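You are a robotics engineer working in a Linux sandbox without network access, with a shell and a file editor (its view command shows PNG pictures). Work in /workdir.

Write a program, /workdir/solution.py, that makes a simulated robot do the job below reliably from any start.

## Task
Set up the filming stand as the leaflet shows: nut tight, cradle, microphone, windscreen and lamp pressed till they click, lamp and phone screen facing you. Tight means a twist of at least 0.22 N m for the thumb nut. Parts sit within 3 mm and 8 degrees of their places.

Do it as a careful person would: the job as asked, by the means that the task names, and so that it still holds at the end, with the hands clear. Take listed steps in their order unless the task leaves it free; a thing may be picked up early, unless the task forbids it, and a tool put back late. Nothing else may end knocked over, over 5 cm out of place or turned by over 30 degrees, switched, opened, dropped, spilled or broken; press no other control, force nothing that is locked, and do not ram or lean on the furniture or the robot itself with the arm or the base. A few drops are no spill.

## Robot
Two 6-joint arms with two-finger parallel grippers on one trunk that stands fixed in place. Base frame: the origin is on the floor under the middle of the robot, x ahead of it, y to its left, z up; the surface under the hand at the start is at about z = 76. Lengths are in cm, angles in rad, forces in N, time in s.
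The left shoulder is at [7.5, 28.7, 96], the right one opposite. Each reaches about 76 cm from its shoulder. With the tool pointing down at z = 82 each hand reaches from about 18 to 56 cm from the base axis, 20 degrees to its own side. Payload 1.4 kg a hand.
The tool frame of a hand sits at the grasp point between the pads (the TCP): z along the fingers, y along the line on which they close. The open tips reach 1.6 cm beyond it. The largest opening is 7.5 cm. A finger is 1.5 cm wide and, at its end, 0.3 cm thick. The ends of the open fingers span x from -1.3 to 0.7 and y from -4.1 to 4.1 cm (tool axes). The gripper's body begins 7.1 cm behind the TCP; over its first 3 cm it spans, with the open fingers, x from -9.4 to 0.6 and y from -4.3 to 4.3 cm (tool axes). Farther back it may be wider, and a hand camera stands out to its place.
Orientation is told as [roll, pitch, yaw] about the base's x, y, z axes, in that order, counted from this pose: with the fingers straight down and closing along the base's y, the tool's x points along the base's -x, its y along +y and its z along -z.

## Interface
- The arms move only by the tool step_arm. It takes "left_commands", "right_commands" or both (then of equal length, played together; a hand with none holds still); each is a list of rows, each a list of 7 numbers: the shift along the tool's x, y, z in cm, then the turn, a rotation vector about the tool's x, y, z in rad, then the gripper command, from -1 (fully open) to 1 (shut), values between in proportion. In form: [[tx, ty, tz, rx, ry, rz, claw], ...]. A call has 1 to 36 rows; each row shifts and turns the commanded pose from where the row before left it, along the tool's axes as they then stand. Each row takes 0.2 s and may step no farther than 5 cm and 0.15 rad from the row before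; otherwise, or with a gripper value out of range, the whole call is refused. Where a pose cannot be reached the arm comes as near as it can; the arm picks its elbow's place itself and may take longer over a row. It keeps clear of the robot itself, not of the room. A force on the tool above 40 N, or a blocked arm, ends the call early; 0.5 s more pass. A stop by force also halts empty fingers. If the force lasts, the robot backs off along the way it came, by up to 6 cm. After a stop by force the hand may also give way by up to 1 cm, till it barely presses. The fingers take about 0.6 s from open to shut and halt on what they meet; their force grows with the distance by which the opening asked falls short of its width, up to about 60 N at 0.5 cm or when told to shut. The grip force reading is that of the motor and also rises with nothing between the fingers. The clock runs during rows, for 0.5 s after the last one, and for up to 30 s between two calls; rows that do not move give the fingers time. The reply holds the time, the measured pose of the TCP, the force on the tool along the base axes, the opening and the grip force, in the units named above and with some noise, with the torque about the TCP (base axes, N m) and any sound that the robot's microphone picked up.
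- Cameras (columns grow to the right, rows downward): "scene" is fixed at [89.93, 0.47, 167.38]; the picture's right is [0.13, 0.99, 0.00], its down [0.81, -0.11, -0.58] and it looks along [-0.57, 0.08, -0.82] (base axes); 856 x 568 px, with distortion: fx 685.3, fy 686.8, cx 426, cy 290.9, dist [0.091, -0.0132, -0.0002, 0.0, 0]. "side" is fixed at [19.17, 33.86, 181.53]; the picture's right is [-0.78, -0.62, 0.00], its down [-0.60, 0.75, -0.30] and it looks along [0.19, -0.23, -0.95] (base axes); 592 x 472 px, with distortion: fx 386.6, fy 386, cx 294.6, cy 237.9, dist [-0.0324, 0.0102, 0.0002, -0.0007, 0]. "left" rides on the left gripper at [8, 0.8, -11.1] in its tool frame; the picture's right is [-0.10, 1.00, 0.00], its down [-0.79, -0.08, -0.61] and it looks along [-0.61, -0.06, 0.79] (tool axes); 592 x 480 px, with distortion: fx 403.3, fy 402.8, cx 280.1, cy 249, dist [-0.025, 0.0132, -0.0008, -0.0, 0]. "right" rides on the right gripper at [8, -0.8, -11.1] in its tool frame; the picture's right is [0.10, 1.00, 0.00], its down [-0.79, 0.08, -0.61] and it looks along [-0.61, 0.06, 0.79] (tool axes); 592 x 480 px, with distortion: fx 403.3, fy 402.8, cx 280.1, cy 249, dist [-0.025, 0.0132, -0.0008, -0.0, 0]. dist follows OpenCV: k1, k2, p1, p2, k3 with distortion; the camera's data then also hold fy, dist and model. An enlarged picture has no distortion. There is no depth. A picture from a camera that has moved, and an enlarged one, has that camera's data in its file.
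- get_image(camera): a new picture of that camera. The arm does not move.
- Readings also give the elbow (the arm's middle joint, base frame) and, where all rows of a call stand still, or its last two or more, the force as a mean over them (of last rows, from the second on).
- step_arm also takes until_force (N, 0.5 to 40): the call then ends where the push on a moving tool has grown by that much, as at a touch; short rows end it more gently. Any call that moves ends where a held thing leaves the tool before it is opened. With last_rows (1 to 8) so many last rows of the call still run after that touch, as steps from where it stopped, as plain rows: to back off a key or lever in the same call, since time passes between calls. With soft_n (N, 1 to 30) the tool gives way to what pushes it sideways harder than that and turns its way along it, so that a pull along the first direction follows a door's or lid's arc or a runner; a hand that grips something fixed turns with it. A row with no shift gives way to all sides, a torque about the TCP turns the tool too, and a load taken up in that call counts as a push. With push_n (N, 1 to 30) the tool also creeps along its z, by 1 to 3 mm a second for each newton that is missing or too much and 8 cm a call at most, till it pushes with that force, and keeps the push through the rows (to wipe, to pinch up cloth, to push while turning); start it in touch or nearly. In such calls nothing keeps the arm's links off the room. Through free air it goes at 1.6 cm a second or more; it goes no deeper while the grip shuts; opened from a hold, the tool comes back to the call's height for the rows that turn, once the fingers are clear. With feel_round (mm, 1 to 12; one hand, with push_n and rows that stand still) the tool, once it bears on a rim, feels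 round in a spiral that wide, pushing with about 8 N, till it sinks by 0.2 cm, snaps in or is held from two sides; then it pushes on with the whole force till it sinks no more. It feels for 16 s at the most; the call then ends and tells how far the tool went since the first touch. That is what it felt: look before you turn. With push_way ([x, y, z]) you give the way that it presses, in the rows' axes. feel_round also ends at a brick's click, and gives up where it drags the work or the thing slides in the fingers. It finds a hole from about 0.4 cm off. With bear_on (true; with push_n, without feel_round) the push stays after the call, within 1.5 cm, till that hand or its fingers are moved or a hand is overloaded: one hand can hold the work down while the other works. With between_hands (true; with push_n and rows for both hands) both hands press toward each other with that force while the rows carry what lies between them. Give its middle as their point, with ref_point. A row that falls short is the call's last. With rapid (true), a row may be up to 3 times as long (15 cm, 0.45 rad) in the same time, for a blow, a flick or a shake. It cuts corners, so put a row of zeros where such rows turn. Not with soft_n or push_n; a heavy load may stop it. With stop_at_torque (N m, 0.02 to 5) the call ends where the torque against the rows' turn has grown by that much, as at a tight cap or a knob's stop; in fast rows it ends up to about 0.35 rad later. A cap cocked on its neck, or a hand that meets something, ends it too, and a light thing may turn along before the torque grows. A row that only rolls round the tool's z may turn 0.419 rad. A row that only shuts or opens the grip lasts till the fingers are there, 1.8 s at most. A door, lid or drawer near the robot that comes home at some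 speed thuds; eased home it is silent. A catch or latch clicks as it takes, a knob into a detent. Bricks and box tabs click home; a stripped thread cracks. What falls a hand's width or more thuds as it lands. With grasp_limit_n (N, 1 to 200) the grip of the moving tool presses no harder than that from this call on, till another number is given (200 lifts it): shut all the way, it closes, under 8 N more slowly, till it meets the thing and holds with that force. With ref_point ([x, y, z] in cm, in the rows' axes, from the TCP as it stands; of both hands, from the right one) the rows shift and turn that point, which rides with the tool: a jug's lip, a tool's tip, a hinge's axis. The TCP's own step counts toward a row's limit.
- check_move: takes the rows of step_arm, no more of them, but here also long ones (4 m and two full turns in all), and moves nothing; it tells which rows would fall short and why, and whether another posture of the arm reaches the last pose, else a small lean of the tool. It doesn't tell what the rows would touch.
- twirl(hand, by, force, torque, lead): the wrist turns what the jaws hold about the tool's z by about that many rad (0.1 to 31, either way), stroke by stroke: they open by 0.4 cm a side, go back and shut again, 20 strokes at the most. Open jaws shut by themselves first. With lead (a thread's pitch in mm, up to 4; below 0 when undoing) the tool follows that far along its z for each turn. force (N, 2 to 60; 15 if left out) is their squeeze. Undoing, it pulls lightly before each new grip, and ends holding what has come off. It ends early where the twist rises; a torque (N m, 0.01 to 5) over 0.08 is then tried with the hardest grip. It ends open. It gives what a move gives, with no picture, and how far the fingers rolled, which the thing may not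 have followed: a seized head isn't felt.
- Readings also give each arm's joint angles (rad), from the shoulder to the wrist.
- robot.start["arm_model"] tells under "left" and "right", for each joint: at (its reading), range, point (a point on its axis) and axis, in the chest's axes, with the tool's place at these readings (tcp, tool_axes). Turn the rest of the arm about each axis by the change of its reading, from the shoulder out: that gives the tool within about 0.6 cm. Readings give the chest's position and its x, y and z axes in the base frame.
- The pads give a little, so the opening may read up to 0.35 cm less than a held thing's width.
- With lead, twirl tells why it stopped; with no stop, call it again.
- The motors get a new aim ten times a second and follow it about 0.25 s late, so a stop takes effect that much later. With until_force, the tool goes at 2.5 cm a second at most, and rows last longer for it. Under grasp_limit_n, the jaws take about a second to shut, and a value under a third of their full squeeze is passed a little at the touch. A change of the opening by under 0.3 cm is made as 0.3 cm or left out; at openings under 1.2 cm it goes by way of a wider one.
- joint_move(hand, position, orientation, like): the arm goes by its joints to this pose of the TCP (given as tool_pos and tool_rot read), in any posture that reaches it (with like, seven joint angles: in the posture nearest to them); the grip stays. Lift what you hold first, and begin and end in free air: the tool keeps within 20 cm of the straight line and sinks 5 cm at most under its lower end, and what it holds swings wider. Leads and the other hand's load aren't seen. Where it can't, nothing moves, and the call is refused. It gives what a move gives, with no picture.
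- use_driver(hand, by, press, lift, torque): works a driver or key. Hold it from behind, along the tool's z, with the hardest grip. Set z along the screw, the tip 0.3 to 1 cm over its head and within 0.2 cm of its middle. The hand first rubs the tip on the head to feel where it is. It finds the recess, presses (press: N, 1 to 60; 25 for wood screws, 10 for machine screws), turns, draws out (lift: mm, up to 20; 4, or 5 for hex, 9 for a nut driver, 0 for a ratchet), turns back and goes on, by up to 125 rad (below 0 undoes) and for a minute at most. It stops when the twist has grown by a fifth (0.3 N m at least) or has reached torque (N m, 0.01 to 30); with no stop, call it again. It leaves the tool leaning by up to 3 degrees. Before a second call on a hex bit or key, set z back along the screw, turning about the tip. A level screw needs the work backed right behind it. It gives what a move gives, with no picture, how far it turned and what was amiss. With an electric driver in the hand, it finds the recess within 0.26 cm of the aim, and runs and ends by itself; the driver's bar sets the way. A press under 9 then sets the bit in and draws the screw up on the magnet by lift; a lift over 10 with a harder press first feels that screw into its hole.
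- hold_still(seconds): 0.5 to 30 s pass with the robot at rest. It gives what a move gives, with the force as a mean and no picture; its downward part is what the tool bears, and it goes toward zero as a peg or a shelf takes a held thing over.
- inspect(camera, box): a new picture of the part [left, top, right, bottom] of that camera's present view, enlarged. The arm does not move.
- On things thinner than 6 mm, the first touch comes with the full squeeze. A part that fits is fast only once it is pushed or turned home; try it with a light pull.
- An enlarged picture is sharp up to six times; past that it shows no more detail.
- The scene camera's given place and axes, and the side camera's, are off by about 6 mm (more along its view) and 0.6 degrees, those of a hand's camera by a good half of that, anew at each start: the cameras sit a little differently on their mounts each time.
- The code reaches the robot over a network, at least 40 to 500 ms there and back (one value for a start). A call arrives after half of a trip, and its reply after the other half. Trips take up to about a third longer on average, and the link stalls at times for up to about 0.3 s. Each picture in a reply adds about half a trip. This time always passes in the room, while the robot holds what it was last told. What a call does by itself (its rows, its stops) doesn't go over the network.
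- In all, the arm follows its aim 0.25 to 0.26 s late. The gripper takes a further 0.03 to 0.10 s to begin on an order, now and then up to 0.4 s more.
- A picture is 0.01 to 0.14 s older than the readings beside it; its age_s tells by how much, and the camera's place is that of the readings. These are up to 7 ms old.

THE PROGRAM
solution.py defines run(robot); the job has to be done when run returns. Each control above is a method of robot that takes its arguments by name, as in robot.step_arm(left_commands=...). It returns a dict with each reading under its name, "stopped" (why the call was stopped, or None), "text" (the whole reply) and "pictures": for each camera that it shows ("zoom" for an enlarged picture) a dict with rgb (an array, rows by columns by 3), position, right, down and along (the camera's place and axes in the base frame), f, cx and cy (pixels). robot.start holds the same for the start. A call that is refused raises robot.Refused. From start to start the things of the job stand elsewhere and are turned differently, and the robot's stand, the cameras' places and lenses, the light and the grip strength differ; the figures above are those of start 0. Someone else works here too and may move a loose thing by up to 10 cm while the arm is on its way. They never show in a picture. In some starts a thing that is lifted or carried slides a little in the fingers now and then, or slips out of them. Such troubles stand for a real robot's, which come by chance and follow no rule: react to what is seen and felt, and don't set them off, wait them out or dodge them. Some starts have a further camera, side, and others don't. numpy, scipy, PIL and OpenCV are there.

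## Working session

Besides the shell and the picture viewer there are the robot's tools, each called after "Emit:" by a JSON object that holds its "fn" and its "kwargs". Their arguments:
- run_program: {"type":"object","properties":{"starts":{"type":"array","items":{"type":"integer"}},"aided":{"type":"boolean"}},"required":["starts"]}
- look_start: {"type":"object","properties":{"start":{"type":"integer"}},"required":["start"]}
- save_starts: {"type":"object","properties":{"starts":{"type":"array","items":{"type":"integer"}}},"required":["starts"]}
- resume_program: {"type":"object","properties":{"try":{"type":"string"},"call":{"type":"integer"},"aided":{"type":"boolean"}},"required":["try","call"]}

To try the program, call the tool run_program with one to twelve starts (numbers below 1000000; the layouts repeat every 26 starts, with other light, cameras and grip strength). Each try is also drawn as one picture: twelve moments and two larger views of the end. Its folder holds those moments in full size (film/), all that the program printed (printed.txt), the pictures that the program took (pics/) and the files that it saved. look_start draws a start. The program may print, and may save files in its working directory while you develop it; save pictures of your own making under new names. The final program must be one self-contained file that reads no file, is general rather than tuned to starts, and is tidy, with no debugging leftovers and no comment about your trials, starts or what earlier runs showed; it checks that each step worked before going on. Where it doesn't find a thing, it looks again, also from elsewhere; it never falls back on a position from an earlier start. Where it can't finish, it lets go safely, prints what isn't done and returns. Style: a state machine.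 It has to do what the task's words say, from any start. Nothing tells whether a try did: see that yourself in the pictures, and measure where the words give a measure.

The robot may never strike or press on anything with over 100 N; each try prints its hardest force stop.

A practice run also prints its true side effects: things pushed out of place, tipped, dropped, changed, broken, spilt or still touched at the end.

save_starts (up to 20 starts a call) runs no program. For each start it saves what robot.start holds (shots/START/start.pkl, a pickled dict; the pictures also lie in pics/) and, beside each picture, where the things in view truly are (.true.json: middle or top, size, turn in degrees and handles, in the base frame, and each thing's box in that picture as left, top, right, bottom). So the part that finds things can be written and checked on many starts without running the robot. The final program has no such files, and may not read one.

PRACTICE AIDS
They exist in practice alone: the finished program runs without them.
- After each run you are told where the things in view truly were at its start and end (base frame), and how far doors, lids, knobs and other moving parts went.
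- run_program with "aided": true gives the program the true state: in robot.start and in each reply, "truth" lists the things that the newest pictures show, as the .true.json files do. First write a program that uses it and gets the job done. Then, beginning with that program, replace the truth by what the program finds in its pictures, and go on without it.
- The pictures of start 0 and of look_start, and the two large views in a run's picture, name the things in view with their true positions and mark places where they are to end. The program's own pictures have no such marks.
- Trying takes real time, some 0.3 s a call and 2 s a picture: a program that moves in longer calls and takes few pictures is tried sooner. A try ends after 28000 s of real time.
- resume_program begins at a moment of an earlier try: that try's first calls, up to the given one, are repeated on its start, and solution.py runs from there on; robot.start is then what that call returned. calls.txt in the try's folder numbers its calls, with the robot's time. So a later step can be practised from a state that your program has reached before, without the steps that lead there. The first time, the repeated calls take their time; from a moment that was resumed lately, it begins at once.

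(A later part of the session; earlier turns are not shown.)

Emit:
{"fn": "run_program", "kwargs": {"starts": [90,91,92,93,95,96,97,98,99,100]}}

```text
start 90: the program ran to its end; ended at 1168 s after 580 calls; force stops 0; side effects: none; picture: runs/044_start90/film.png
truly, at the start (base frame, cm): shutter remote middle [53.4, -31.9, 77.5], turned -12.0 degrees; cross bar middle [30.0, 4.0, 78.4], turned -90.0 degrees; pink phone middle [49.5, -27.0, 84.2], turned 0.0 degrees; thumb nut middle [43.3, -20.1, 77.6], turned -139.0 degrees; phone cradle middle [28.3, -22.3, 77.7], turned 110.0 degrees; microphone middle [33.4, 27.5, 77.9], turned 167.0 degrees; foam windscreen middle [39.0, 28.5, 78.9], turned 164.0 degrees; small ring lamp middle [49.0, 35.0, 87.6], turned -90.0 degrees; filming stand work board middle [42.0, 5.0, 78.0], turned -90.0 degrees; filming stand foot middle [47.0, 5.0, 82.6], turned -90.0 degrees
truly, at the end (base frame, cm): shutter remote middle [44.2, 5.0, 78.9], turned -90.0 degrees; cross bar middle [49.8, 3.0, 83.4], turned -91.0 degrees; pink phone middle [49.3, -8.6, 91.9], turned -92.0 degrees; thumb nut middle [49.8, 5.0, 84.6], turned -145.0 degrees; phone cradle middle [49.5, -8.5, 85.1], turned 88.0 degrees; microphone middle [50.1, 15.5, 86.6], turned -166.0 degrees; foam windscreen middle [50.1, 15.5, 90.0], turned 78.0 degrees; small ring lamp middle [49.8, 5.0, 95.7], turned -90.0 degrees
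truly, parts that move: laptop lid turns from 0 (shut) to 125 (open) degrees: 110.1 at the start, 110.1 to 110.1 on the way, 110.1 at the end
nut: stopped in row 21 (left hand): the held thing left the tool; the commanded pose is now the measured one
nut: stopped in row 21 (left hand): the held thing left the tool; the commanded pose is now the measured one
nut: stopped in row 23 (left hand): the held thing left the tool; the commanded pose is now the measured one
cradle: stopped in row 5 (left hand): the held thing left the tool; the commanded pose is now the measured one
The stand is set up.

start 91: the program ran to its end; ended at 1023 s after 514 calls; force stops 0; side effects: none; picture: runs/044_start91/film.png
truly, at the start (base frame, cm): shutter remote middle [38.5, -24.1, 77.5], turned 124.0 degrees; cross bar middle [30.0, 9.0, 78.4], turned -90.0 degrees; pink phone middle [49.5, -22.0, 84.2], turned 0.0 degrees; thumb nut middle [45.5, -4.9, 77.6], turned 159.0 degrees; phone cradle middle [54.7, -3.8, 77.7], turned -9.0 degrees; microphone middle [43.3, 25.2, 77.9], turned -129.0 degrees; foam windscreen middle [27.9, 39.1, 78.9], turned 116.0 degrees; small ring lamp middle [49.0, 40.0, 87.6], turned -90.0 degrees; filming stand work board middle [42.0, 10.0, 78.0], turned -90.0 degrees; filming stand foot middle [47.0, 10.0, 82.6], turned -90.0 degrees; leaflet middle [72.0, 10.0, 89.3], turned -90.0 degrees
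truly, at the end (base frame, cm): shutter remote middle [44.2, 10.0, 78.9], turned -90.0 degrees; cross bar middle [49.9, 8.0, 83.4], turned -87.0 degrees; pink phone middle [50.4, -3.5, 91.9], turned -89.0 degrees; thumb nut middle [49.8, 10.0, 84.6], turned 123.0 degrees; phone cradle middle [50.4, -3.5, 85.1], turned 91.0 degrees; microphone middle [49.3, 20.5, 86.6], turned -163.0 degrees; foam windscreen middle [49.3, 20.5, 90.0], turned 102.0 degrees; small ring lamp middle [49.8, 10.0, 95.7], turned -90.0 degrees; filming stand work board middle [42.0, 10.0, 78.0], turned -90.0 degrees; dragon t-shirt middle [40.4, -65.4, 80.1], its own corners (two of the hem, then the upper outer ends) [[26.9, -61.0, 76.2], [40.5, -63.6, 76.1], [31.9, -73.0, 76.3], [33.5, -57.6, 76.1]], the middle of its top edge [54.4, -66.3, 76.9], 13% lying open; filming stand foot middle [47.0, 10.0, 82.6], turned -90.0 degrees
nut: it does not show where it was
The stand is set up.

start 92: the program ran to its end; ended at 1312 s after 645 calls; force stops 0; side effects: none; picture: runs/044_start92/film.png
truly, at the start (base frame, cm): shutter remote middle [50.2, -34.9, 77.5], turned -74.0 degrees; cross bar middle [40.0, -1.0, 78.4], turned -90.0 degrees; pink phone middle [59.5, -32.0, 84.2], turned 0.0 degrees; thumb nut middle [51.0, -17.7, 77.6], turned 56.0 degrees; phone cradle middle [40.2, -22.7, 77.7], turned 24.0 degrees; microphone middle [51.0, 15.4, 78.0], turned -42.0 degrees; foam windscreen middle [46.7, 24.6, 78.9], turned -100.0 degrees; small ring lamp middle [59.0, 30.0, 87.6], turned -90.0 degrees; filming stand work board middle [52.0, 0.0, 78.0], turned -90.0 degrees; filming stand foot middle [57.0, 0.0, 82.6], turned -90.0 degrees
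truly, at the end (base frame, cm): shutter remote middle [54.2, -0.1, 78.9], turned -89.0 degrees; cross bar middle [59.7, -2.0, 83.4], turned -93.0 degrees; pink phone middle [59.3, -13.7, 91.9], turned -93.0 degrees; thumb nut middle [59.8, 0.0, 84.6], turned 36.0 degrees; phone cradle middle [59.2, -13.5, 85.1], turned 87.0 degrees; microphone middle [60.3, 10.4, 86.6], turned 178.0 degrees; foam windscreen middle [60.3, 10.4, 90.0], turned -73.0 degrees; small ring lamp middle [59.8, 0.0, 95.7], turned -90.0 degrees
nut: stopped in row 16 (left hand): the held thing left the tool; the commanded pose is now the measured one
The stand is set up.

start 93: the program ran to its end; ended at 1032 s after 547 calls; force stops 0; side effects: none; picture: runs/044_start93/film.png
truly, at the start (base frame, cm): shutter remote middle [54.5, -38.6, 77.5], turned -71.0 degrees; cross bar middle [35.0, -1.0, 78.4], turned -90.0 degrees; pink phone middle [54.5, -32.0, 84.2], turned 0.0 degrees; thumb nut middle [53.0, -21.9, 77.6], turned 39.0 degrees; phone cradle middle [33.2, -27.6, 77.7], turned -158.0 degrees; microphone middle [46.8, 21.9, 77.9], turned -20.0 degrees; foam windscreen middle [35.2, 24.7, 78.9], turned 177.0 degrees; small ring lamp middle [54.0, 30.0, 87.6], turned -90.0 degrees; filming stand work board middle [47.0, 0.0, 78.0], turned -90.0 degrees; filming stand foot middle [52.0, 0.0, 82.6], turned -90.0 degrees
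truly, at the end (base frame, cm): shutter remote middle [49.2, 0.0, 78.9], turned -90.0 degrees; cross bar middle [54.8, -2.0, 83.4], turned -91.0 degrees; pink phone middle [54.5, -13.6, 91.9], turned -92.0 degrees; thumb nut middle [54.8, 0.0, 84.6], turned 59.0 degrees; phone cradle middle [54.5, -13.5, 85.1], turned 88.0 degrees; microphone middle [55.1, 10.5, 86.6], turned -154.0 degrees; foam windscreen middle [55.1, 10.5, 90.0], turned -139.0 degrees; small ring lamp middle [54.8, 0.0, 95.7], turned -90.0 degrees
The stand is set up.

start 95: the program ran to its end; ended at 1327 s after 672 calls; force stops 0; side effects: none; picture: runs/044_start95/film.png
truly, at the start (base frame, cm): shutter remote middle [43.0, -27.3, 77.5], turned -1.0 degrees; cross bar middle [35.0, 9.0, 78.4], turned -90.0 degrees; pink phone middle [54.5, -22.0, 84.2], turned 0.0 degrees; thumb nut middle [55.4, -3.6, 77.6], turned -69.0 degrees; phone cradle middle [36.5, -11.3, 77.7], turned -163.0 degrees; microphone middle [49.8, 25.3, 77.9], turned -19.0 degrees; foam windscreen middle [44.5, 37.8, 78.9], turned 47.0 degrees; small ring lamp middle [54.0, 40.0, 87.6], turned -90.0 degrees; filming stand work board middle [47.0, 10.0, 78.0], turned -90.0 degrees; filming stand foot middle [52.0, 10.0, 82.6], turned -90.0 degrees
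truly, at the end (base frame, cm): shutter remote middle [49.2, 10.0, 78.9], turned -90.0 degrees; cross bar middle [54.8, 8.0, 83.4], turned -89.0 degrees; pink phone middle [54.5, -3.5, 91.9], turned -91.0 degrees; thumb nut middle [54.8, 10.0, 84.6], turned 13.0 degrees; phone cradle middle [54.9, -3.5, 85.1], turned 89.0 degrees; microphone middle [54.7, 20.5, 86.6], turned -136.0 degrees; foam windscreen middle [54.7, 20.5, 90.0], turned 102.0 degrees; small ring lamp middle [54.8, 10.0, 95.7], turned -89.0 degrees; dragon t-shirt middle [45.4, -65.4, 80.1], its own corners (two of the hem, then the upper outer ends) [[31.9, -61.0, 76.2], [45.5, -63.6, 76.1], [36.9, -73.0, 76.3], [38.5, -57.6, 76.1]], the middle of its top edge [59.4, -66.3, 76.9], 13% lying open
nut: it does not show where it was
phone: it did not stay in its place
The stand is set up.

start 96: the program ran to its end; ended at 814 s after 434 calls; force stops 0; side effects: none; picture: runs/044_start96/film.png
truly, at the start (base frame, cm): shutter remote middle [47.9, -39.3, 77.5], turned 81.0 degrees; cross bar middle [25.0, -1.0, 78.4], turned -90.0 degrees; pink phone middle [44.5, -32.0, 84.2], turned 0.0 degrees; thumb nut middle [32.2, -13.0, 77.6], turned 107.0 degrees; phone cradle middle [26.5, -24.6, 77.7], turned 176.0 degrees; microphone middle [39.4, 23.1, 77.9], turned -73.0 degrees; foam windscreen middle [32.9, 27.1, 78.9], turned -124.0 degrees; small ring lamp middle [44.0, 30.0, 87.6], turned -90.0 degrees; filming stand work board middle [37.0, 0.0, 78.0], turned -90.0 degrees; filming stand foot middle [42.0, 0.0, 82.6], turned -90.0 degrees; leaflet middle [67.0, 0.0, 89.3], turned -90.0 degrees
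truly, at the end (base frame, cm): shutter remote middle [39.2, 0.0, 78.9], turned -90.0 degrees; cross bar middle [44.9, -2.0, 83.4], turned -87.0 degrees; pink phone middle [45.4, -13.5, 91.9], turned -87.0 degrees; thumb nut middle [44.8, 0.0, 84.6], turned 41.0 degrees; phone cradle middle [45.4, -13.5, 85.1], turned 93.0 degrees; microphone middle [44.3, 10.5, 86.6], turned 153.0 degrees; foam windscreen middle [44.3, 10.5, 90.0], turned -157.0 degrees; small ring lamp middle [44.8, 0.0, 95.7], turned -89.0 degrees
truly, parts that move: laptop lid turns from 0 (shut) to 125 (open) degrees: 110.1 at the start, 110.1 to 110.1 on the way, 110.1 at the end
The stand is set up.

start 97: the program ran to its end; ended at 1618 s after 737 calls; force stops 0; side effects: none; picture: runs/044_start97/film.png
truly, at the start (base frame, cm): shutter remote middle [45.9, -38.0, 77.5], turned -96.0 degrees; cross bar middle [35.0, -6.0, 78.4], turned -90.0 degrees; pink phone middle [54.5, -37.0, 84.2], turned 0.0 degrees; thumb nut middle [30.5, -30.4, 77.6], turned 128.0 degrees; phone cradle middle [50.3, -23.4, 77.7], turned -71.0 degrees; microphone middle [47.4, 15.8, 78.1], turned 31.0 degrees; foam windscreen middle [35.5, 27.0, 78.9], turned -173.0 degrees; small ring lamp middle [54.0, 25.0, 87.6], turned -90.0 degrees; filming stand work board middle [47.0, -5.0, 78.0], turned -90.0 degrees; filming stand foot middle [52.0, -5.0, 82.6], turned -90.0 degrees
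truly, at the end (base frame, cm): shutter remote middle [49.2, -5.0, 78.9], turned -90.0 degrees; cross bar middle [54.9, -7.0, 83.4], turned -88.0 degrees; pink phone middle [55.1, -18.5, 91.8], turned -89.0 degrees; thumb nut middle [54.8, -5.0, 84.6], turned -132.0 degrees; phone cradle middle [55.2, -18.5, 85.0], turned -89.0 degrees; microphone middle [54.5, 5.5, 86.6], turned 175.0 degrees; foam windscreen middle [54.5, 5.5, 90.0], turned -137.0 degrees; small ring lamp middle [54.8, -5.0, 95.7], turned -90.0 degrees
nut: stopped in row 11 (right hand): the held thing left the tool; the commanded pose is now the measured one
phone: the fingers are held up
phone: the fingers are held up
The stand is set up.

start 98: the program ran to its end; ended at 1093 s after 543 calls; force stops 0; side effects: none; picture: runs/044_start98/film.png
truly, at the start (base frame, cm): shutter remote middle [31.5, -28.9, 77.5], turned -79.0 degrees; cross bar middle [30.0, -1.0, 78.4], turned -90.0 degrees; pink phone middle [49.5, -32.0, 84.2], turned 0.0 degrees; thumb nut middle [52.9, -25.6, 77.6], turned -54.0 degrees; phone cradle middle [45.0, -20.1, 77.7], turned -153.0 degrees; microphone middle [43.9, 22.8, 77.9], turned -20.0 degrees; foam windscreen middle [33.7, 24.0, 78.9], turned -73.0 degrees; small ring lamp middle [49.0, 30.0, 87.6], turned -90.0 degrees; filming stand work board middle [42.0, 0.0, 78.0], turned -90.0 degrees; filming stand foot middle [47.0, 0.0, 82.6], turned -90.0 degrees
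truly, at the end (base frame, cm): shutter remote middle [44.3, 0.0, 78.9], turned -90.0 degrees; cross bar middle [49.9, -2.0, 83.4], turned -88.0 degrees; pink phone middle [50.3, -13.4, 91.8], turned -89.0 degrees; thumb nut middle [49.8, 0.0, 84.6], turned -29.0 degrees; phone cradle middle [50.3, -13.5, 85.0], turned 91.0 degrees; microphone middle [49.4, 10.5, 86.6], turned -137.0 degrees; foam windscreen middle [49.4, 10.5, 90.0], turned -22.0 degrees; small ring lamp middle [49.8, 0.0, 95.7], turned -90.0 degrees
bar: stopped in row 9 (right hand): the held thing left the tool; the commanded pose is now the measured one
The stand is set up.

start 99: the program ran to its end; ended at 1140 s after 535 calls; force stops 0; side effects: none; picture: runs/044_start99/film.png
truly, at the start (base frame, cm): shutter remote middle [44.6, -32.9, 77.5], turned -21.0 degrees; cross bar middle [40.0, 4.0, 78.4], turned -90.0 degrees; pink phone middle [59.5, -27.0, 84.2], turned 0.0 degrees; thumb nut middle [56.9, -36.2, 77.6], turned -137.0 degrees; phone cradle middle [43.9, -16.5, 77.7], turned -99.0 degrees; microphone middle [50.8, 31.1, 77.9], turned -179.0 degrees; foam windscreen middle [40.7, 31.9, 78.9], turned -52.0 degrees; small ring lamp middle [59.0, 35.0, 87.6], turned -90.0 degrees; filming stand work board middle [52.0, 5.0, 78.0], turned -90.0 degrees; filming stand foot middle [57.0, 5.0, 82.6], turned -90.0 degrees
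truly, at the end (base frame, cm): shutter remote middle [54.3, 5.0, 78.9], turned -90.0 degrees; cross bar middle [59.8, 3.0, 83.4], turned -91.0 degrees; pink phone middle [59.5, -27.0, 84.2], turned 0.0 degrees; thumb nut middle [59.8, 5.0, 84.6], turned -101.0 degrees; phone cradle middle [59.5, -8.5, 85.1], turned 88.0 degrees; microphone middle [58.5, 31.8, 78.0], turned 87.0 degrees; foam windscreen middle [40.7, 31.9, 78.9], turned -52.0 degrees; small ring lamp middle [59.0, 35.0, 87.6], turned -90.0 degrees
cradle: it lies the other way round
microphone: it does not show where it was
microphone: no hold takes it to its place
microphone: no hold takes it to its place
microphone: no hold takes it to its place
microphone: no hold takes it to its place
microphone: no hold takes it to its place
microphone: no hold takes it to its place
microphone: no hold takes it to its place
microphone: no hold takes it to its place
microphone: no hold takes it to its place
microphone: no hold takes it to its place
microphone: no hold takes it to its place
Not done: microphone, windscreen, phone, lamp

start 100: the program ran to its end; ended at 1129 s after 581 calls; force stops 0; side effects: none; picture: runs/044_start100/film.png
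truly, at the start (base frame, cm): shutter remote middle [37.3, -39.4, 77.5], turned -131.0 degrees; cross bar middle [30.0, -6.0, 78.4], turned -90.0 degrees; pink phone middle [49.5, -37.0, 84.2], turned 0.0 degrees; thumb nut middle [53.3, -26.2, 77.6], turned -19.0 degrees; phone cradle middle [30.3, -24.6, 77.7], turned -16.0 degrees; microphone middle [46.3, 12.4, 77.9], turned 127.0 degrees; foam windscreen middle [34.1, 27.1, 78.9], turned -147.0 degrees; small ring lamp middle [49.0, 25.0, 87.6], turned -90.0 degrees; filming stand work board middle [42.0, -5.0, 78.0], turned -90.0 degrees; filming stand foot middle [47.0, -5.0, 82.6], turned -90.0 degrees
truly, at the end (base frame, cm): shutter remote middle [44.3, -5.0, 78.9], turned -90.0 degrees; cross bar middle [49.8, -7.0, 83.4], turned -89.0 degrees; pink phone middle [49.9, -18.4, 91.9], turned -91.0 degrees; thumb nut middle [49.8, -5.0, 84.6], turned 150.0 degrees; phone cradle middle [50.0, -18.5, 85.1], turned 89.0 degrees; microphone middle [49.6, 5.5, 86.6], turned -89.0 degrees; foam windscreen middle [49.6, 5.5, 90.0], turned 124.0 degrees; small ring lamp middle [49.8, -5.0, 95.7], turned -90.0 degrees
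nut: it does not show where it was
cradle: stopped in row 9 (right hand): the held thing left the tool; the commanded pose is now the measured one
cradle: something is in its way
The stand is set up.
```

```bash
cd /workdir && ls && wc -l src/*.py && cat build.sh mk.sh lg.sh
```

```text
__pycache__
armdata.pkl
bench.py
build.sh
cad.json
cad0.py
cadfit.py
camfix.pkl
cases.txt
clicks.py
dev.py
ed.py
exp.py
finger.npy
lagfit.py
lags.py
lg.sh
mk.sh
mont.py
off.py
old
par.sh
pb.sh
pic.py
pics
refit.py
runs
shots
solution.py
src
src_bak10
src_bak11
src_bak5
src_bak6
src_bak7
src_bak8
src_bak9
start0
t1.py
t10.py
t11.py
t12.py
t13.py
t14.py
t15.py
t16.py
t17.py
t18.py
t19.py
t2.py
t20.py
t21.py
t22.py
t23.py
t24.py
t25.py
t26.py
t27.py
t28.py
t29.py
t3.py
t30.py
t31.py
t32.py
t33.py
t34.py
t4.py
t5.py
t6.py
t7.py
t8.py
t9.py
tools.py
v
   195 src/arm.py
   108 src/belief.py
   117 src/grasp.py
    46 src/hand.py
    22 src/head.py
   554 src/job.py
   149 src/kin.py
    90 src/parts.py
   292 src/plan.py
   206 src/search.py
   173 src/shape.py
   263 src/vision.py
   190 src/world.py
  2405 total
#!/bin/bash
# build.sh [extra files] -> solution.py
cd /workdir; F=""; for f in head kin shape parts hand grasp belief vision arm world plan search job; do [ -f src/$f.py ] && F="$F src/$f.py"; done; cat $F "$@" > solution.py; python3 -m py_compile solution.py
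#!/bin/bash
# mk.sh "python cfg statements" [extra files]
cd /workdir; echo "$1" > v/cfg.py; shift; ./build.sh dev.py v/cfg.py "$@"
#!/bin/bash
# lg.sh run [from] [to] : compact log
f=$(ls -d /workdir/runs/$1*/ | head -1)log.txt
sed 's/ sd \[.*//; s/\[\([a-z]*:[0-9.]* *\)*\] //; s/  */ /g; s/\[ /[/g' $f | sed -n "${2:-1},${3:-999}p" | cut -c1-${W:-200}
```

```bash
cd /workdir && cat src/job.py
```

```text
# ---------------------------------------------------------------- the job

STILL = (0.02, 0.4)  # doubts (cm, degrees) of any part, then of a resting one and of a held one, ever wider
RESTING = [([0.25, 0.25, 0.04], [1, 1, 4]), ([0.9, 0.9, 0.2], [6, 6, 14]), (0.6, [20, 20, 10])]
HELD = [(0.12, 2.5), (0.45, 10), (0.8, [10, 30, 10])]
PITCH, TIGHT = 0.175, 0.38  # the nut's thread, and the twist (N m, with the wrist's friction) at which it is left
LOOKOUTS = [(20, 36, 101, -12, 15), (26, 12, 99, -15, 5), (30, 42, 101, 5, 5)]  # place, heading and lean of the left hand


def wiggle(width=0.35):
    """Small shifts and turns that wind out from a pose and back."""
    phase = np.linspace(0, math.pi, 1 + int(58 * width))[1:]
    swell, angle = np.sin(phase), 14.3 * width * phase
    return pose(width * np.c_[swell * np.cos(angle), swell * np.sin(angle), 0 * swell]) @ turn(Z, 2.5 * swell * np.sin(1.4 * angle))


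def aside(step):
    """The step that puts a part out of the way instead: into its holder, or else on a free place of the board."""
    return step._replace(on='board', seat=HOLDERS.get(step.part), turns=1, entry=step.lift - 1.0, snug=0.0, fasten=None)


class Job:
    """The state machine: each state does its work, checks it and returns the next state."""

    def __init__(self, robot):
        self.world = World(robot)
        self.todo, self.abandoned, self.grasps, self.checks, self.fresh_starts = list(STEPS), [], {}, 0, 6
        self.shaded = []  # the steps whose parts have to make way before the bar goes on
        self.fastened, self.shunned = set(), {step.part: [] for step in STEPS}
        self.begin_step()

    def run(self, state):
        while state:
            try:
                state = state()
            except (Setback, self.world.robot.Refused) as trouble:
                print(f'{self.step.part if self.todo else "at the end"}: {trouble}')
                self.setbacks += 1
                state = self.recover if self.setbacks < 12 and self.todo else self.finish if self.setbacks < 15 else None
        left = [step.part for step in self.todo + self.abandoned if step.on != 'board']
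        print('Not done: ' + ', '.join(left) if left else 'The stand is set up.')

    def begin_step(self):
        self.move, self.picked_at, self.setbacks, self.plans = None, [], 0, 0
        for arm in self.world.arms.values():
            arm.clicked = False

    def next_step(self):
        self.todo.pop(0)
        self.begin_step()
        return self.plan if self.todo else self.finish if self.abandoned else self.check

    @property
    def step(self):
        return self.todo[0]

    @property
    def thing(self):
        return self.world.things[self.step.part]

    def bearer(self, step):
        return self.world.things.get(step.on, self.world.board)

    def seats(self, step):
        """The poses in which a part is home, its face toward the robot."""
        if step.seat is None:
            return resting_places(self.world, self.world.things[step.part])
        seat = self.bearer(step).T @ step.seat
        return seat @ turn(Z, 180 * (seat[0, 0] < 0) + np.arange(step.turns) * 360 / step.turns)

    def above(self, height, like=None):
        """The pose this far over the seat that is turned most like the part."""
        seats = self.seats(self.step)
        return seats[angle_between(seats, self.thing.T if like is None else like).argmin()] @ pose(height * Z)

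    def offset(self):
        return apply(inv(self.above(0)), self.thing.position)

    def is_in(self, height, least=0.2):
        """Whether the part stands on its seat's axis, no higher than this; the deeper the seat, the more may it seem off."""
        step, (x, y, z) = self.step, self.offset()
        within, tilt = max(least, min((step.entry - step.snug) / 2, 0.5)), angle_between(self.above(0), self.thing.T)
        return math.hypot(x, y) < within and -0.5 < z < height + within and tilt < step.sway + 180 / step.turns * (step.turns > 2)

    def has_clicked(self):
        """Whether the part was heard to click while it was at its seat."""
        return self.step.fasten == 'press' and any(arm.clicked for arm in self.world.arms.values()) and length(self.offset()) < 3

    def is_laid_in(self):
        """Whether a part that needs no fastening is down in its seat."""
        return not self.step.fasten and self.step.seat is not None and self.is_in(0.1, 0.25)

    def is_done(self):
        """Whether the part has been left in its place, and upright; one that was fastened cannot be just a little off."""
        thing = self.thing
        if self.world.holder(thing):
            return False
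        if self.step.fasten:
            return thing in self.fastened and length(self.offset()) < 3
        return self.is_laid_in() and thing.shape.middle[2] * length((thing.T - self.above(0))[:3, 2]) < 0.26 + 0.1 * self.setbacks

    # -------- moves that several states share

    def go(self, arm, T):
        goal = arm.joints_for(T)
        if arm.sweep(goal - arm.q) > 0.5:
            arm.travel(free_way(self.world, arm, goal))

    def park(self, arm, place=LOOKOUTS[0]):
        x, y, z, heading, lean = place
        T = tool_pose([x, y * arm.sign, z], heading * arm.sign, lean)
        if length(arm.hand.position - T[:3, 3]) > 4:
            self.go(arm, T)

    def watch(self, arm):
        """Has the free hand look at the part's seat from the side."""
        arm.grip(OPEN)
        self.go(arm, lookout(self.world, arm, apply(self.above(self.step.entry), lathe([(1.8, -1), (1.8, 1)], 8).reshape(-1, 3))))
        self.world.look([arm.side], without=self.thing)

    def vantage(self, arm, T, load=None):
        """The pose near a given one from which the hand has the most room to come or go."""
        poses = np.array([raised(backed(T, 0 if load else back), up) for back, up in ((2, 2), (0, 3), (3, 0), (1, 1), (0, 1.5), (0, 0))])
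        q = arm.joints_for(poses)
        room = arm.room(q, arm.width, self.world.obstacles([load]), 2.0)
        return poses[np.argmax(room - np.arange(len(poses)) * 0.15 - 20 * np.maximum(0.06 - arm.chain.margin(q), 0))]

    def sight(self, arm, doubts, others=0, at_seat=False):
        """Measures the part anew, with this hand's camera and so many others."""
        world, thing = self.world, self.thing
        point, holder = thing.position if at_seat else apply(thing.T, thing.shape.middle), world.holder(thing)
        views = world.look([arm.side] + world.watchers(thing, point, arm.side)[:others], point, 5.5, thing)
        quality, turned = world.measure(thing, views, doubts, holder.hand.T if holder else None)
        if turned:
            raise Setback('it lies the other way round')
        if quality < 0.35 and others < 3:
            self.sight(arm, doubts + (HELD if holder else RESTING)[1:], 3, at_seat)
        elif quality < 0.35 and world.shown(thing, views) > 0.3:
            if not holder:
                world.distrust(thing)
            raise Setback('it does not show where it was')

    def reach_for(self, arm, grasp):
        """Brings the open fingers round the part; tells whether it lay as it was thought to."""
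        thing, doubts = self.thing, HELD if self.world.holder(self.thing) else RESTING
        planned, narrow = thing.T @ grasp.T, grasp.width + PLAY > OPEN
        within = 0.07 / np.maximum(np.abs(planned[:3, 1]), 0.35) if narrow else 0.2
        arm.grip(grasp.width + PLAY)
        self.go(arm, self.vantage(arm, backed(planned, grasp.depth)))
        self.sight(arm, doubts, 1)
        for back in (grasp.depth - 0.7, 0):
            target = thing.T @ grasp.T
            if length(target[:3, 3] - planned[:3, 3]) > 0.8 or angle_between(target, planned) > 6:
                return False
            if narrow and not back:
                arm.settle(backed(target, grasp.depth - 1.0), within=within, degrees=2)
            arm.settle(backed(target, back), within=0.2, degrees=2, tries=2)
            if not back and length(arm.hand.position - (thing.T @ grasp.T)[:3, 3]) > 1.0:
                raise Setback('the fingers are held up')
            self.sight(arm, [STILL, doubts[0]])
        arm.settle(thing.T @ grasp.T, within=0.15, degrees=2, tries=3)
        return True

    def hold(self, arm, grasp):
        """Shuts the fingers on the part, checks that they have it and takes its weight."""
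        thing, giver = self.thing, self.world.holder(self.thing)
        arm.grip(0, self.step.squeeze)
        if not max(grasp.width - 1.5, 0.3) < arm.width < grasp.width + 0.35:
            raise Setback('the fingers missed it')
        thing.put(arm.hand, thing.T).loosen(*HELD[0], arm.hand.T)
        if giver:
            giver.take_weight(0, apply(thing.T, thing.shape.middle))
        arm.take_weight(self.step.weight, apply(thing.T, thing.shape.middle))

    def draw(self, arm, least):
        """Lifts the held part clear of where it was, and wiggles it if it sticks."""
        world, thing, start, lifts = self.world, self.thing, self.thing.T, least + np.linspace(0, 1.5, 6)
        q = arm.joints_for(raised(arm.hand.T, lifts))
        room = arm.room(q, arm.width, world.obstacles([thing]), 1.5, thing)
        lift = lifts[np.argmax(room + 0.02 * lifts - 20 * np.maximum(0.06 - arm.chain.margin(q), 0))]
        for force in (0, 0, 2, 4, 0):
            if force:
                self.bear(arm, -force, raised(start, thing.position[2] - start[2, 3]) @ wiggle())
            arm.follow(arm.line(raised(start, lift) @ inv(thing.value), 0.4))
            if thing.position[2] - start[2, 3] > lift - 0.9:
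                return
        raise Setback('it is stuck')

    def let_go(self, arm, grasp, parent, play=PLAY):
        """Lets the part rest, opens the fingers and backs away."""
        arm.take_weight(0, apply(self.thing.T, self.thing.shape.middle))
        self.thing.put(parent, self.thing.T)
        arm.grip(grasp.width + play)
        self.back_off(arm, grasp.depth)

    def back_off(self, arm, depth):
        out = backed(arm.hand.T, depth)
        path = np.vstack([arm.line(out, 0.8), arm.joints_for(self.vantage(arm, out))])
        free = (arm.chain.margin(path) > 0.02) & (arm.room(path, arm.width, [self.world.trunk], 1.0) > -0.2)
        arm.follow(path[np.r_[True, np.logical_and.accumulate(free[1:])]])

    def escape(self, arm):
        """Takes an empty hand out of a tight place, on the straight way that leaves it the most room."""
        back = -arm.hand.T[:3, 2]
        ways = unit([back, back + Z, Z, Z + X, 0 * Z])
        paths = arm.joints_for(pose(ways[:, None] * np.linspace(0.7, 3.5, 5)[:, None]) @ arm.hand.T)
        room = np.array([arm.room(q, arm.width, self.world.obstacles(), 2.5) - 5 * (arm.chain.margin(q) < 0.02) for q in paths])
        arm.follow(paths[np.argmax(room.min(1) + room.mean(1) / 2 + ways @ back)])

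    def draw_clear(self, arm):
        """Makes sure that the held part is free of all else."""
        thing, lifts = self.thing, np.arange(0, 8, 0.5)
        lift = lifts[np.argmax(clearance([(thing.shape, raised(thing.T, lifts), 0.0)], self.world.obstacles([thing]), 1.0) > 0.2)]
        if lift:
            self.draw(arm, lift + 1)

    def carry(self, arm, T):
        """Takes the held part to a pose, or to somewhat above it."""
        self.draw_clear(arm)
        self.park(arm.partner)
        self.go(arm, self.vantage(arm, T @ inv(self.thing.value), self.thing))

    def steer(self, arm, T, **limits):
        """Brings the held part to a pose nearby."""
        start = arm.hand.T
        if length(T[:2, 3] - self.thing.position[:2]) > 4 or angle_between(T, self.thing.T) > 25:
            raise Setback('it has shifted in the fingers')
        arm.settle(T @ inv(self.thing.value), self.thing.position, **limits)
        if length(T[:3, 3] - self.thing.position) > 1.5:
            arm.follow(arm.line(start, 0.7), 0)
            raise Setback('something is in its way')

    def bear(self, arm, force, poses):
        """Presses the held part down while it is led through these poses."""
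        arm.follow(arm.joints_for(poses @ inv(self.thing.value)), arm.winding(-force * Z, self.thing.position))

    def sink(self, arm, floor, width):
        """Lowers the held part toward a height over its seat, and wiggles it where it sticks."""
        for _ in range(8):
            aim = max(self.offset()[2] - 1.5, floor - 0.2)
            arm.follow(arm.line(self.above(aim) @ inv(self.thing.value), 0.25), 0)
            stuck = self.offset()[2]
            if stuck > aim + 0.35 or aim < floor:
                for force in (2.0, 4.0):
                    if self.offset()[2] > max(floor + 0.08, stuck - 0.3):
                        self.bear(arm, force, self.above(self.offset()[2]) @ wiggle(width))
                if self.offset()[2] > stuck - 0.3 or self.offset()[2] < floor + 0.15:
                    break
        if arm.load.any():
            self.bear(arm, 0.5, np.array([self.above(self.offset()[2])] * 2))

    def snug(self, arm, room):
        """Twists the nut with a firm grip, by so many degrees at most; tells whether it bore the twist that makes it tight."""
        arm.grip(0, 45)
        axis, gripped, twists, turned = pose(self.thing.position), arm.hand.T, [0.0], 0.0
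        while len(twists) < 20 and turned > -room and np.mean(twists[-2:]) < TIGHT:
            wound = arm.winding(np.zeros(3), axis[:3, 3], -min(25 + 8 * len(twists), 52) * Z)
            arm.follow(arm.joints_for(axis @ turn(Z, turned - np.array([0.6, 1.2])) @ inv(axis) @ gripped), wound)
            turned = math.degrees(rotvec(arm.hand.T[:3, :3] @ gripped[:3, :3].T)[2])
            twists.append(arm.torque[2])
        arm.follow([arm.q], 0)
        return np.mean(twists[-2:]) >= TIGHT

    def mount(self, step, degrees):
        """Takes a part to be home, but for its play."""
        thing, seats = self.world.things[step.part], self.seats(step)
        seat = seats[angle_between(seats, thing.T).argmin()]
        thing.put(self.bearer(step), seat).loosen(0.03, degrees, seat)

    def unsettle(self):
        """Allows for a touch having shifted whatever bears the seat."""
        for bearer in self.bearer(self.step).line()[:-1]:
            bearer.loosen([0.05, 0.05, 0], [0, 0, 0.4])

    # -------- states

    def survey(self):
        world = self.world
        pictures = world.robot.start['pictures']
        views = [View(pictures[name], world.lenses[name].camera) for name in world.fixed + list(HANDS)]
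        if not world.find_board(views):
            raise Setback('the board is not in sight')
        for arm, view in zip(world.arms.values(), views[-2:]):
            world.learn(view, arm.fingers)
        for arm in world.arms.values():
            self.park(arm)
        Search(world, [world.things[name] for name in LOOSE]).run()
        shadow = cKDTree(bar_shadow(world))
        gaps = {thing.name: shadow.query(apply(thing.T, thing.shape.cloud)[:, :2])[0].min() for thing in world.known()}
        self.shaded = [step for step in STEPS[2:6] if gaps.get(step.part, NEVER) < 2.5]
        return self.plan

    def plan(self):
        world, step, thing = self.world, self.step, self.thing
        self.plans += 1
        if self.plans > 40:
            return self.finish
        if thing in world.missing:
            return self.search
        if self.is_done():
            return self.next_step()
        self.fastened.discard(thing)
        if step.fasten == 'tighten' and self.is_in(step.snug) and not world.holder(thing):
            return self.tighten
        if step is STEPS[1] and self.shaded:
            self.todo.insert(0, aside(self.shaded.pop()))
            return self.plan
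        if thing.name not in self.grasps:
            self.grasps[thing.name] = usable_grasps(thing, world.arms['left'])
        seats = raised(self.seats(step), step.snug * (step.fasten == 'tighten'))
        for slack in (0, 0.3, 0.6):
            grasps = [grasp._replace(slack=grasp.slack + slack) for grasp in self.grasps[thing.name]]
            self.move = Route(world, step, grasps, seats, self.shunned[step.part]).solve()
            if self.move and not world.holder(thing):
                return self.pick
            if self.move:
                return self.hand_over if self.move.aloft else self.set_down if self.move.onward or step.seat is None else self.seat
        if step.seat is None and not world.holder(thing):
            return self.next_step()
        if not world.holder(thing):
            self.move = roomiest_drag(world, thing) if thing.name in FLAT and world.distrusted[thing] else None
            if self.move:
                return self.drag
            world.distrust(thing)
        raise Setback('no hold takes it to its place')

    def search(self):
        world, thing = self.world, self.thing
        trail, hints = [*self.picked_at, thing.T], [self.above(0), self.above(self.step.snug)]
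        for place in np.roll(LOOKOUTS, -len(world.distrusted[thing]), 0):
            for arm in world.arms.values():
                self.park(arm, place)
                arm.grip(OPEN)
            world.adopt(world.trials(world.board, world.known(), [world.take('scene')], [(0, 0), ([2, 2, 0], [0, 0, 3])]))
            Search(world, [thing], trail, hints).run()
            if thing not in world.missing:
                return self.plan
        self.setbacks += 3
        raise Setback('it is not in sight')

    def drag(self):
        """Draws a part that lies where no hold can take it out of there; it is then looked for anew."""
        (arm, touch), thing = self.move.hold, self.thing
        self.park(arm.partner)
        arm.grip(0, 20)
        self.go(arm, raised(thing.T @ touch.T, 3.0))
        self.sight(arm, RESTING, 1)
        arm.follow(arm.line(thing.T @ touch.T, 0.4))
        arm.follow([arm.q, *arm.line(self.move.goal @ touch.T, 0.4)], arm.winding(-6 * Z, arm.hand.position))
        arm.follow(arm.line(raised(arm.hand.T, 3.0)), 0)
        self.world.missing.add(thing)
        return self.plan

    def pick(self):
        arm, grasp = self.move.hold
        self.park(arm.partner)
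        if not self.reach_for(arm, grasp):
            self.back_off(arm, 1.0)
            return self.plan
        self.picked_at = [self.thing.T]
        self.hold(arm, grasp)
        if self.step.fasten == 'press' and self.is_in(self.step.snug):
            return self.press
        if self.is_laid_in():
            return self.straighten
        self.draw(arm, self.step.lift)
        self.sight(arm, HELD, 1)
        return self.plan

    def hand_over(self):
        (giver, given), (taker, taken) = self.move.hold, self.move.onward.hold
        self.draw_clear(giver)
        self.park(taker)
        self.go(giver, self.move.goal @ inv(self.thing.value))
        if not self.reach_for(taker, taken):
            self.back_off(taker, 1.0)
            return self.plan
        self.hold(taker, taken)
        giver.grip(given.width + PLAY)
        self.back_off(giver, given.depth)
        self.sight(taker, HELD, 1)
        return self.plan

    def set_down(self):
        (arm, grasp), goal = self.move.hold, self.move.goal
        self.carry(arm, raised(goal, 1.5))
        self.sight(arm, HELD)
        self.steer(arm, raised(goal, 0.6), within=0.2, tries=2)
        arm.follow(arm.line(raised(goal, -0.1) @ inv(self.thing.value), 0.25), 0)
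        self.let_go(arm, grasp, self.world.board)
        self.world.rest(self.thing, goal)
        self.sight(arm, RESTING)
        return self.plan if self.move.onward else self.next_step()

    def seat(self):
        step, arm, height = self.step, self.move.hold.arm, self.step.entry
        self.unsettle()
        self.carry(arm, self.above(height + 1.0, self.move.goal))
        blind = not arm.lens.shows(self.above(0)[None, :3, 3])[0]
        for attempt in range(5):
            if attempt == (0 if blind or self.setbacks else 1):
                self.watch(arm.partner)
            if not attempt:
                self.sight(arm, HELD, 1 + blind, True)
            self.steer(arm, self.above(height + 0.3), tries=3)
            self.sight(arm, [STILL, *HELD], 2, True)
            self.steer(arm, self.above(height + 0.25), tries=2)
            if length(self.offset()[:2]) < 0.4:
                self.sink(arm, step.snug, 0.35 if attempt < 3 else 0.6)
                if self.offset()[2] > step.snug + 0.2:
                    self.unsettle()
                self.sight(arm, [(0.05, 1.0), *HELD[1:]], 2, True)
            if self.is_in(step.snug + (0 if step.fasten else 0.05 * attempt)) or self.has_clicked():
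                return getattr(self, step.fasten or 'release')
            height = min(self.offset()[2], step.entry)
            if length(self.offset()[:2]) > 0.45:
                height = step.entry
                arm.follow(arm.line(raised(arm.hand.T, max(height + 0.7 - self.offset()[2], 0.3)), 0.4))
        raise Setback('it does not go into its place')

    def straighten(self):
        arm = self.move.hold.arm
        self.sight(arm, HELD, 1, True)
        self.steer(arm, self.above(0.1), degrees=0.8)
        return self.release

    def press(self):
        thing, arm, force = self.thing, self.move.hold.arm, 3
        home, newton = arm.joints_for(raised(arm.hand.T, -self.offset()[2])), arm.winding(-Z, thing.position)
        most = min(FIRM, arm.MOST_WOUND / np.abs(newton).max())
        while not arm.clicked and force < most:
            force = min(force + 3, most)
            arm.follow([home] * 3, np.outer(force - np.arange(3)[::-1], newton))
        arm.follow([home] * 6, np.outer(np.linspace(force, 1, 7)[1:], newton))
        if not arm.clicked:
            self.sight(arm, HELD, 1, True)
            raise Setback('it did not click')
        return self.release

    def tighten(self):
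        """Runs the nut down with a grip so light that the fingers slip once it bears on the bar."""
        world, nut, bar, foot = self.world, self.thing, self.world.things['bar'], self.world.things['foot']
        if world.holder(nut):
            self.let_go(*self.move.hold, foot)
        hold, angles = widest_stroke(world, nut)
        (arm, grasp), turns = hold, turn(Z, np.linspace(angles[0], angles[-1], 2 + int(np.ptp(angles) / 7)))
        self.move, middle = Move(hold, nut.T, False, None), len(turns) // 2
        stroke = lambda: pose(nut.position) @ turns @ grasp.T
        self.park(arm.partner)
        nut.put(foot, pose(nut.position) @ turns[middle])
        if not self.reach_for(arm, grasp):
            raise Setback('it is not on its thread')
        lead = PITCH * np.ptp(angles) / 360

        def swing_back(to):
            at = max(angle_between(stroke(), arm.hand.T).argmin(), to)
            arm.follow(arm.joints_for(stroke()[to:at + 1][::-1]))

        for count in range(1, int(1.6 / lead)):
            swing_back(0)
            arm.grip(0, 9)
            arm.follow(arm.joints_for(raised(stroke(), -0.1)), 0)
            twist = arm.torque[2]
            nut.put(foot, raised(nut.T, -min(lead, max(self.offset()[2], 0))))
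            arm.grip(grasp.width + 1.1)
            swing_back(middle)
            if count % 5 == 0 or self.offset()[2] < 0.12:
                bar.loosen(0.03, [3, 0.5, 1], foot.T @ STEPS[1].seat)
                self.sight(arm, [([0.03, 0.03, 0.15], 0.5)], 1)
            if self.offset()[2] < (0.15 if twist > 0.16 or count % 5 == 0 else 0.03):
                arm.settle(stroke()[middle], within=0.15, degrees=2, tries=2)
                if self.snug(arm, np.ptp(angles) / 2):
                    self.mount(STEPS[1], [0.3, 0.3, 1.5])
                    return self.release
                arm.grip(grasp.width + 1.1)
        raise Setback('it does not run down its thread')

    def release(self):
        (arm, grasp), step = self.move.hold, self.step
        self.let_go(arm, grasp, self.bearer(step), 0.8)
        if self.has_clicked() or step.fasten == 'tighten':
            self.fastened.add(self.thing)
        self.unsettle()
        self.mount(step, [0.5, 0.5, 2] if step.fasten else [step.sway / 2, 2, 2])
        self.sight(arm, [(0.05, 0.5)] + [(0.5, 10)] * (self.thing not in self.fastened), 1, True)
        if not self.is_done():
            raise Setback('it did not stay in its place')
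        return self.next_step()

    def check(self):
        """Looks the whole stand over, and takes up again any step that no longer holds."""
        world = self.world
        for arm in world.arms.values():
            self.park(arm)
        self.checks += 1
        views = world.look(world.lenses, world.things['nut'].position + 3 * Z, 19.0)
        for step in STEPS:
            thing = world.things[step.part]
            if world.measure(thing, views, [(0.05, 1.0), (0.05, 4.0)], thing.T)[0] < 0.3 < world.shown(thing, views):
                world.missing.add(thing)
                self.todo.append(step)
        return self.plan if self.todo and self.checks < 3 else None

    def recover(self):
        """Takes stock of what the hands hold, and brings them out of tight places."""
        world, step, thing = self.world, self.step, self.thing
        holder, move = world.holder(thing), self.move
        if self.has_clicked():
            self.fastened.add(thing)
            if holder and move:
                return self.release
        self.move = None
        if holder:
            holder.grip(0, step.squeeze)
        if holder and holder.width < 0.3:
            world.missing.add(thing.put(world.board, thing.T))
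            holder.take_weight(0, holder.hand.position)
        elif move:
            self.shunned[step.part].append(move)
        for arm in world.arms.values():
            with contextlib.suppress(Setback):
                if arm is world.holder(thing):
                    self.sight(arm, HELD, 2)
                elif arm.room(arm.q[None], arm.width, world.obstacles(), 2.5)[0] < 2.5:
                    arm.grip(min(max(arm.width, move.hold.grasp.width if move else 0) + 0.8, OPEN))
                    self.escape(arm)
        if world.holder(thing) and self.setbacks % 3 == 2 and step.on != 'board' and self.fresh_starts:
            self.fresh_starts -= 1
            self.todo.insert(0, aside(step))
        return self.plan

    def finish(self):
        """Gives up what is left: puts away what is held, or at least lowers it, and takes the hands away."""
        world = self.world
        holder = self.todo and world.holder(self.thing)
        if holder and not self.abandoned:
            self.abandoned, self.todo = self.todo, [aside(self.step)]
            self.begin_step()
            return self.plan
        if holder:
            thing, drops = self.thing, np.arange(0, 40, 0.3)
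            room = clearance([(thing.shape, raised(thing.T, -drops), 0.0)], world.obstacles([thing]), 0.3)
            with contextlib.suppress(Setback):
                holder.follow(holder.line(raised(holder.hand.T, -drops[np.argmax(room < 0.3)]), 0.5), 0)
            self.let_go(holder, Grasp(None, holder.width, 0), world.board)
        for arm in world.arms.values():
            self.park(arm)


def run(robot):
    job = Job(robot)
    job.run(job.survey)
```

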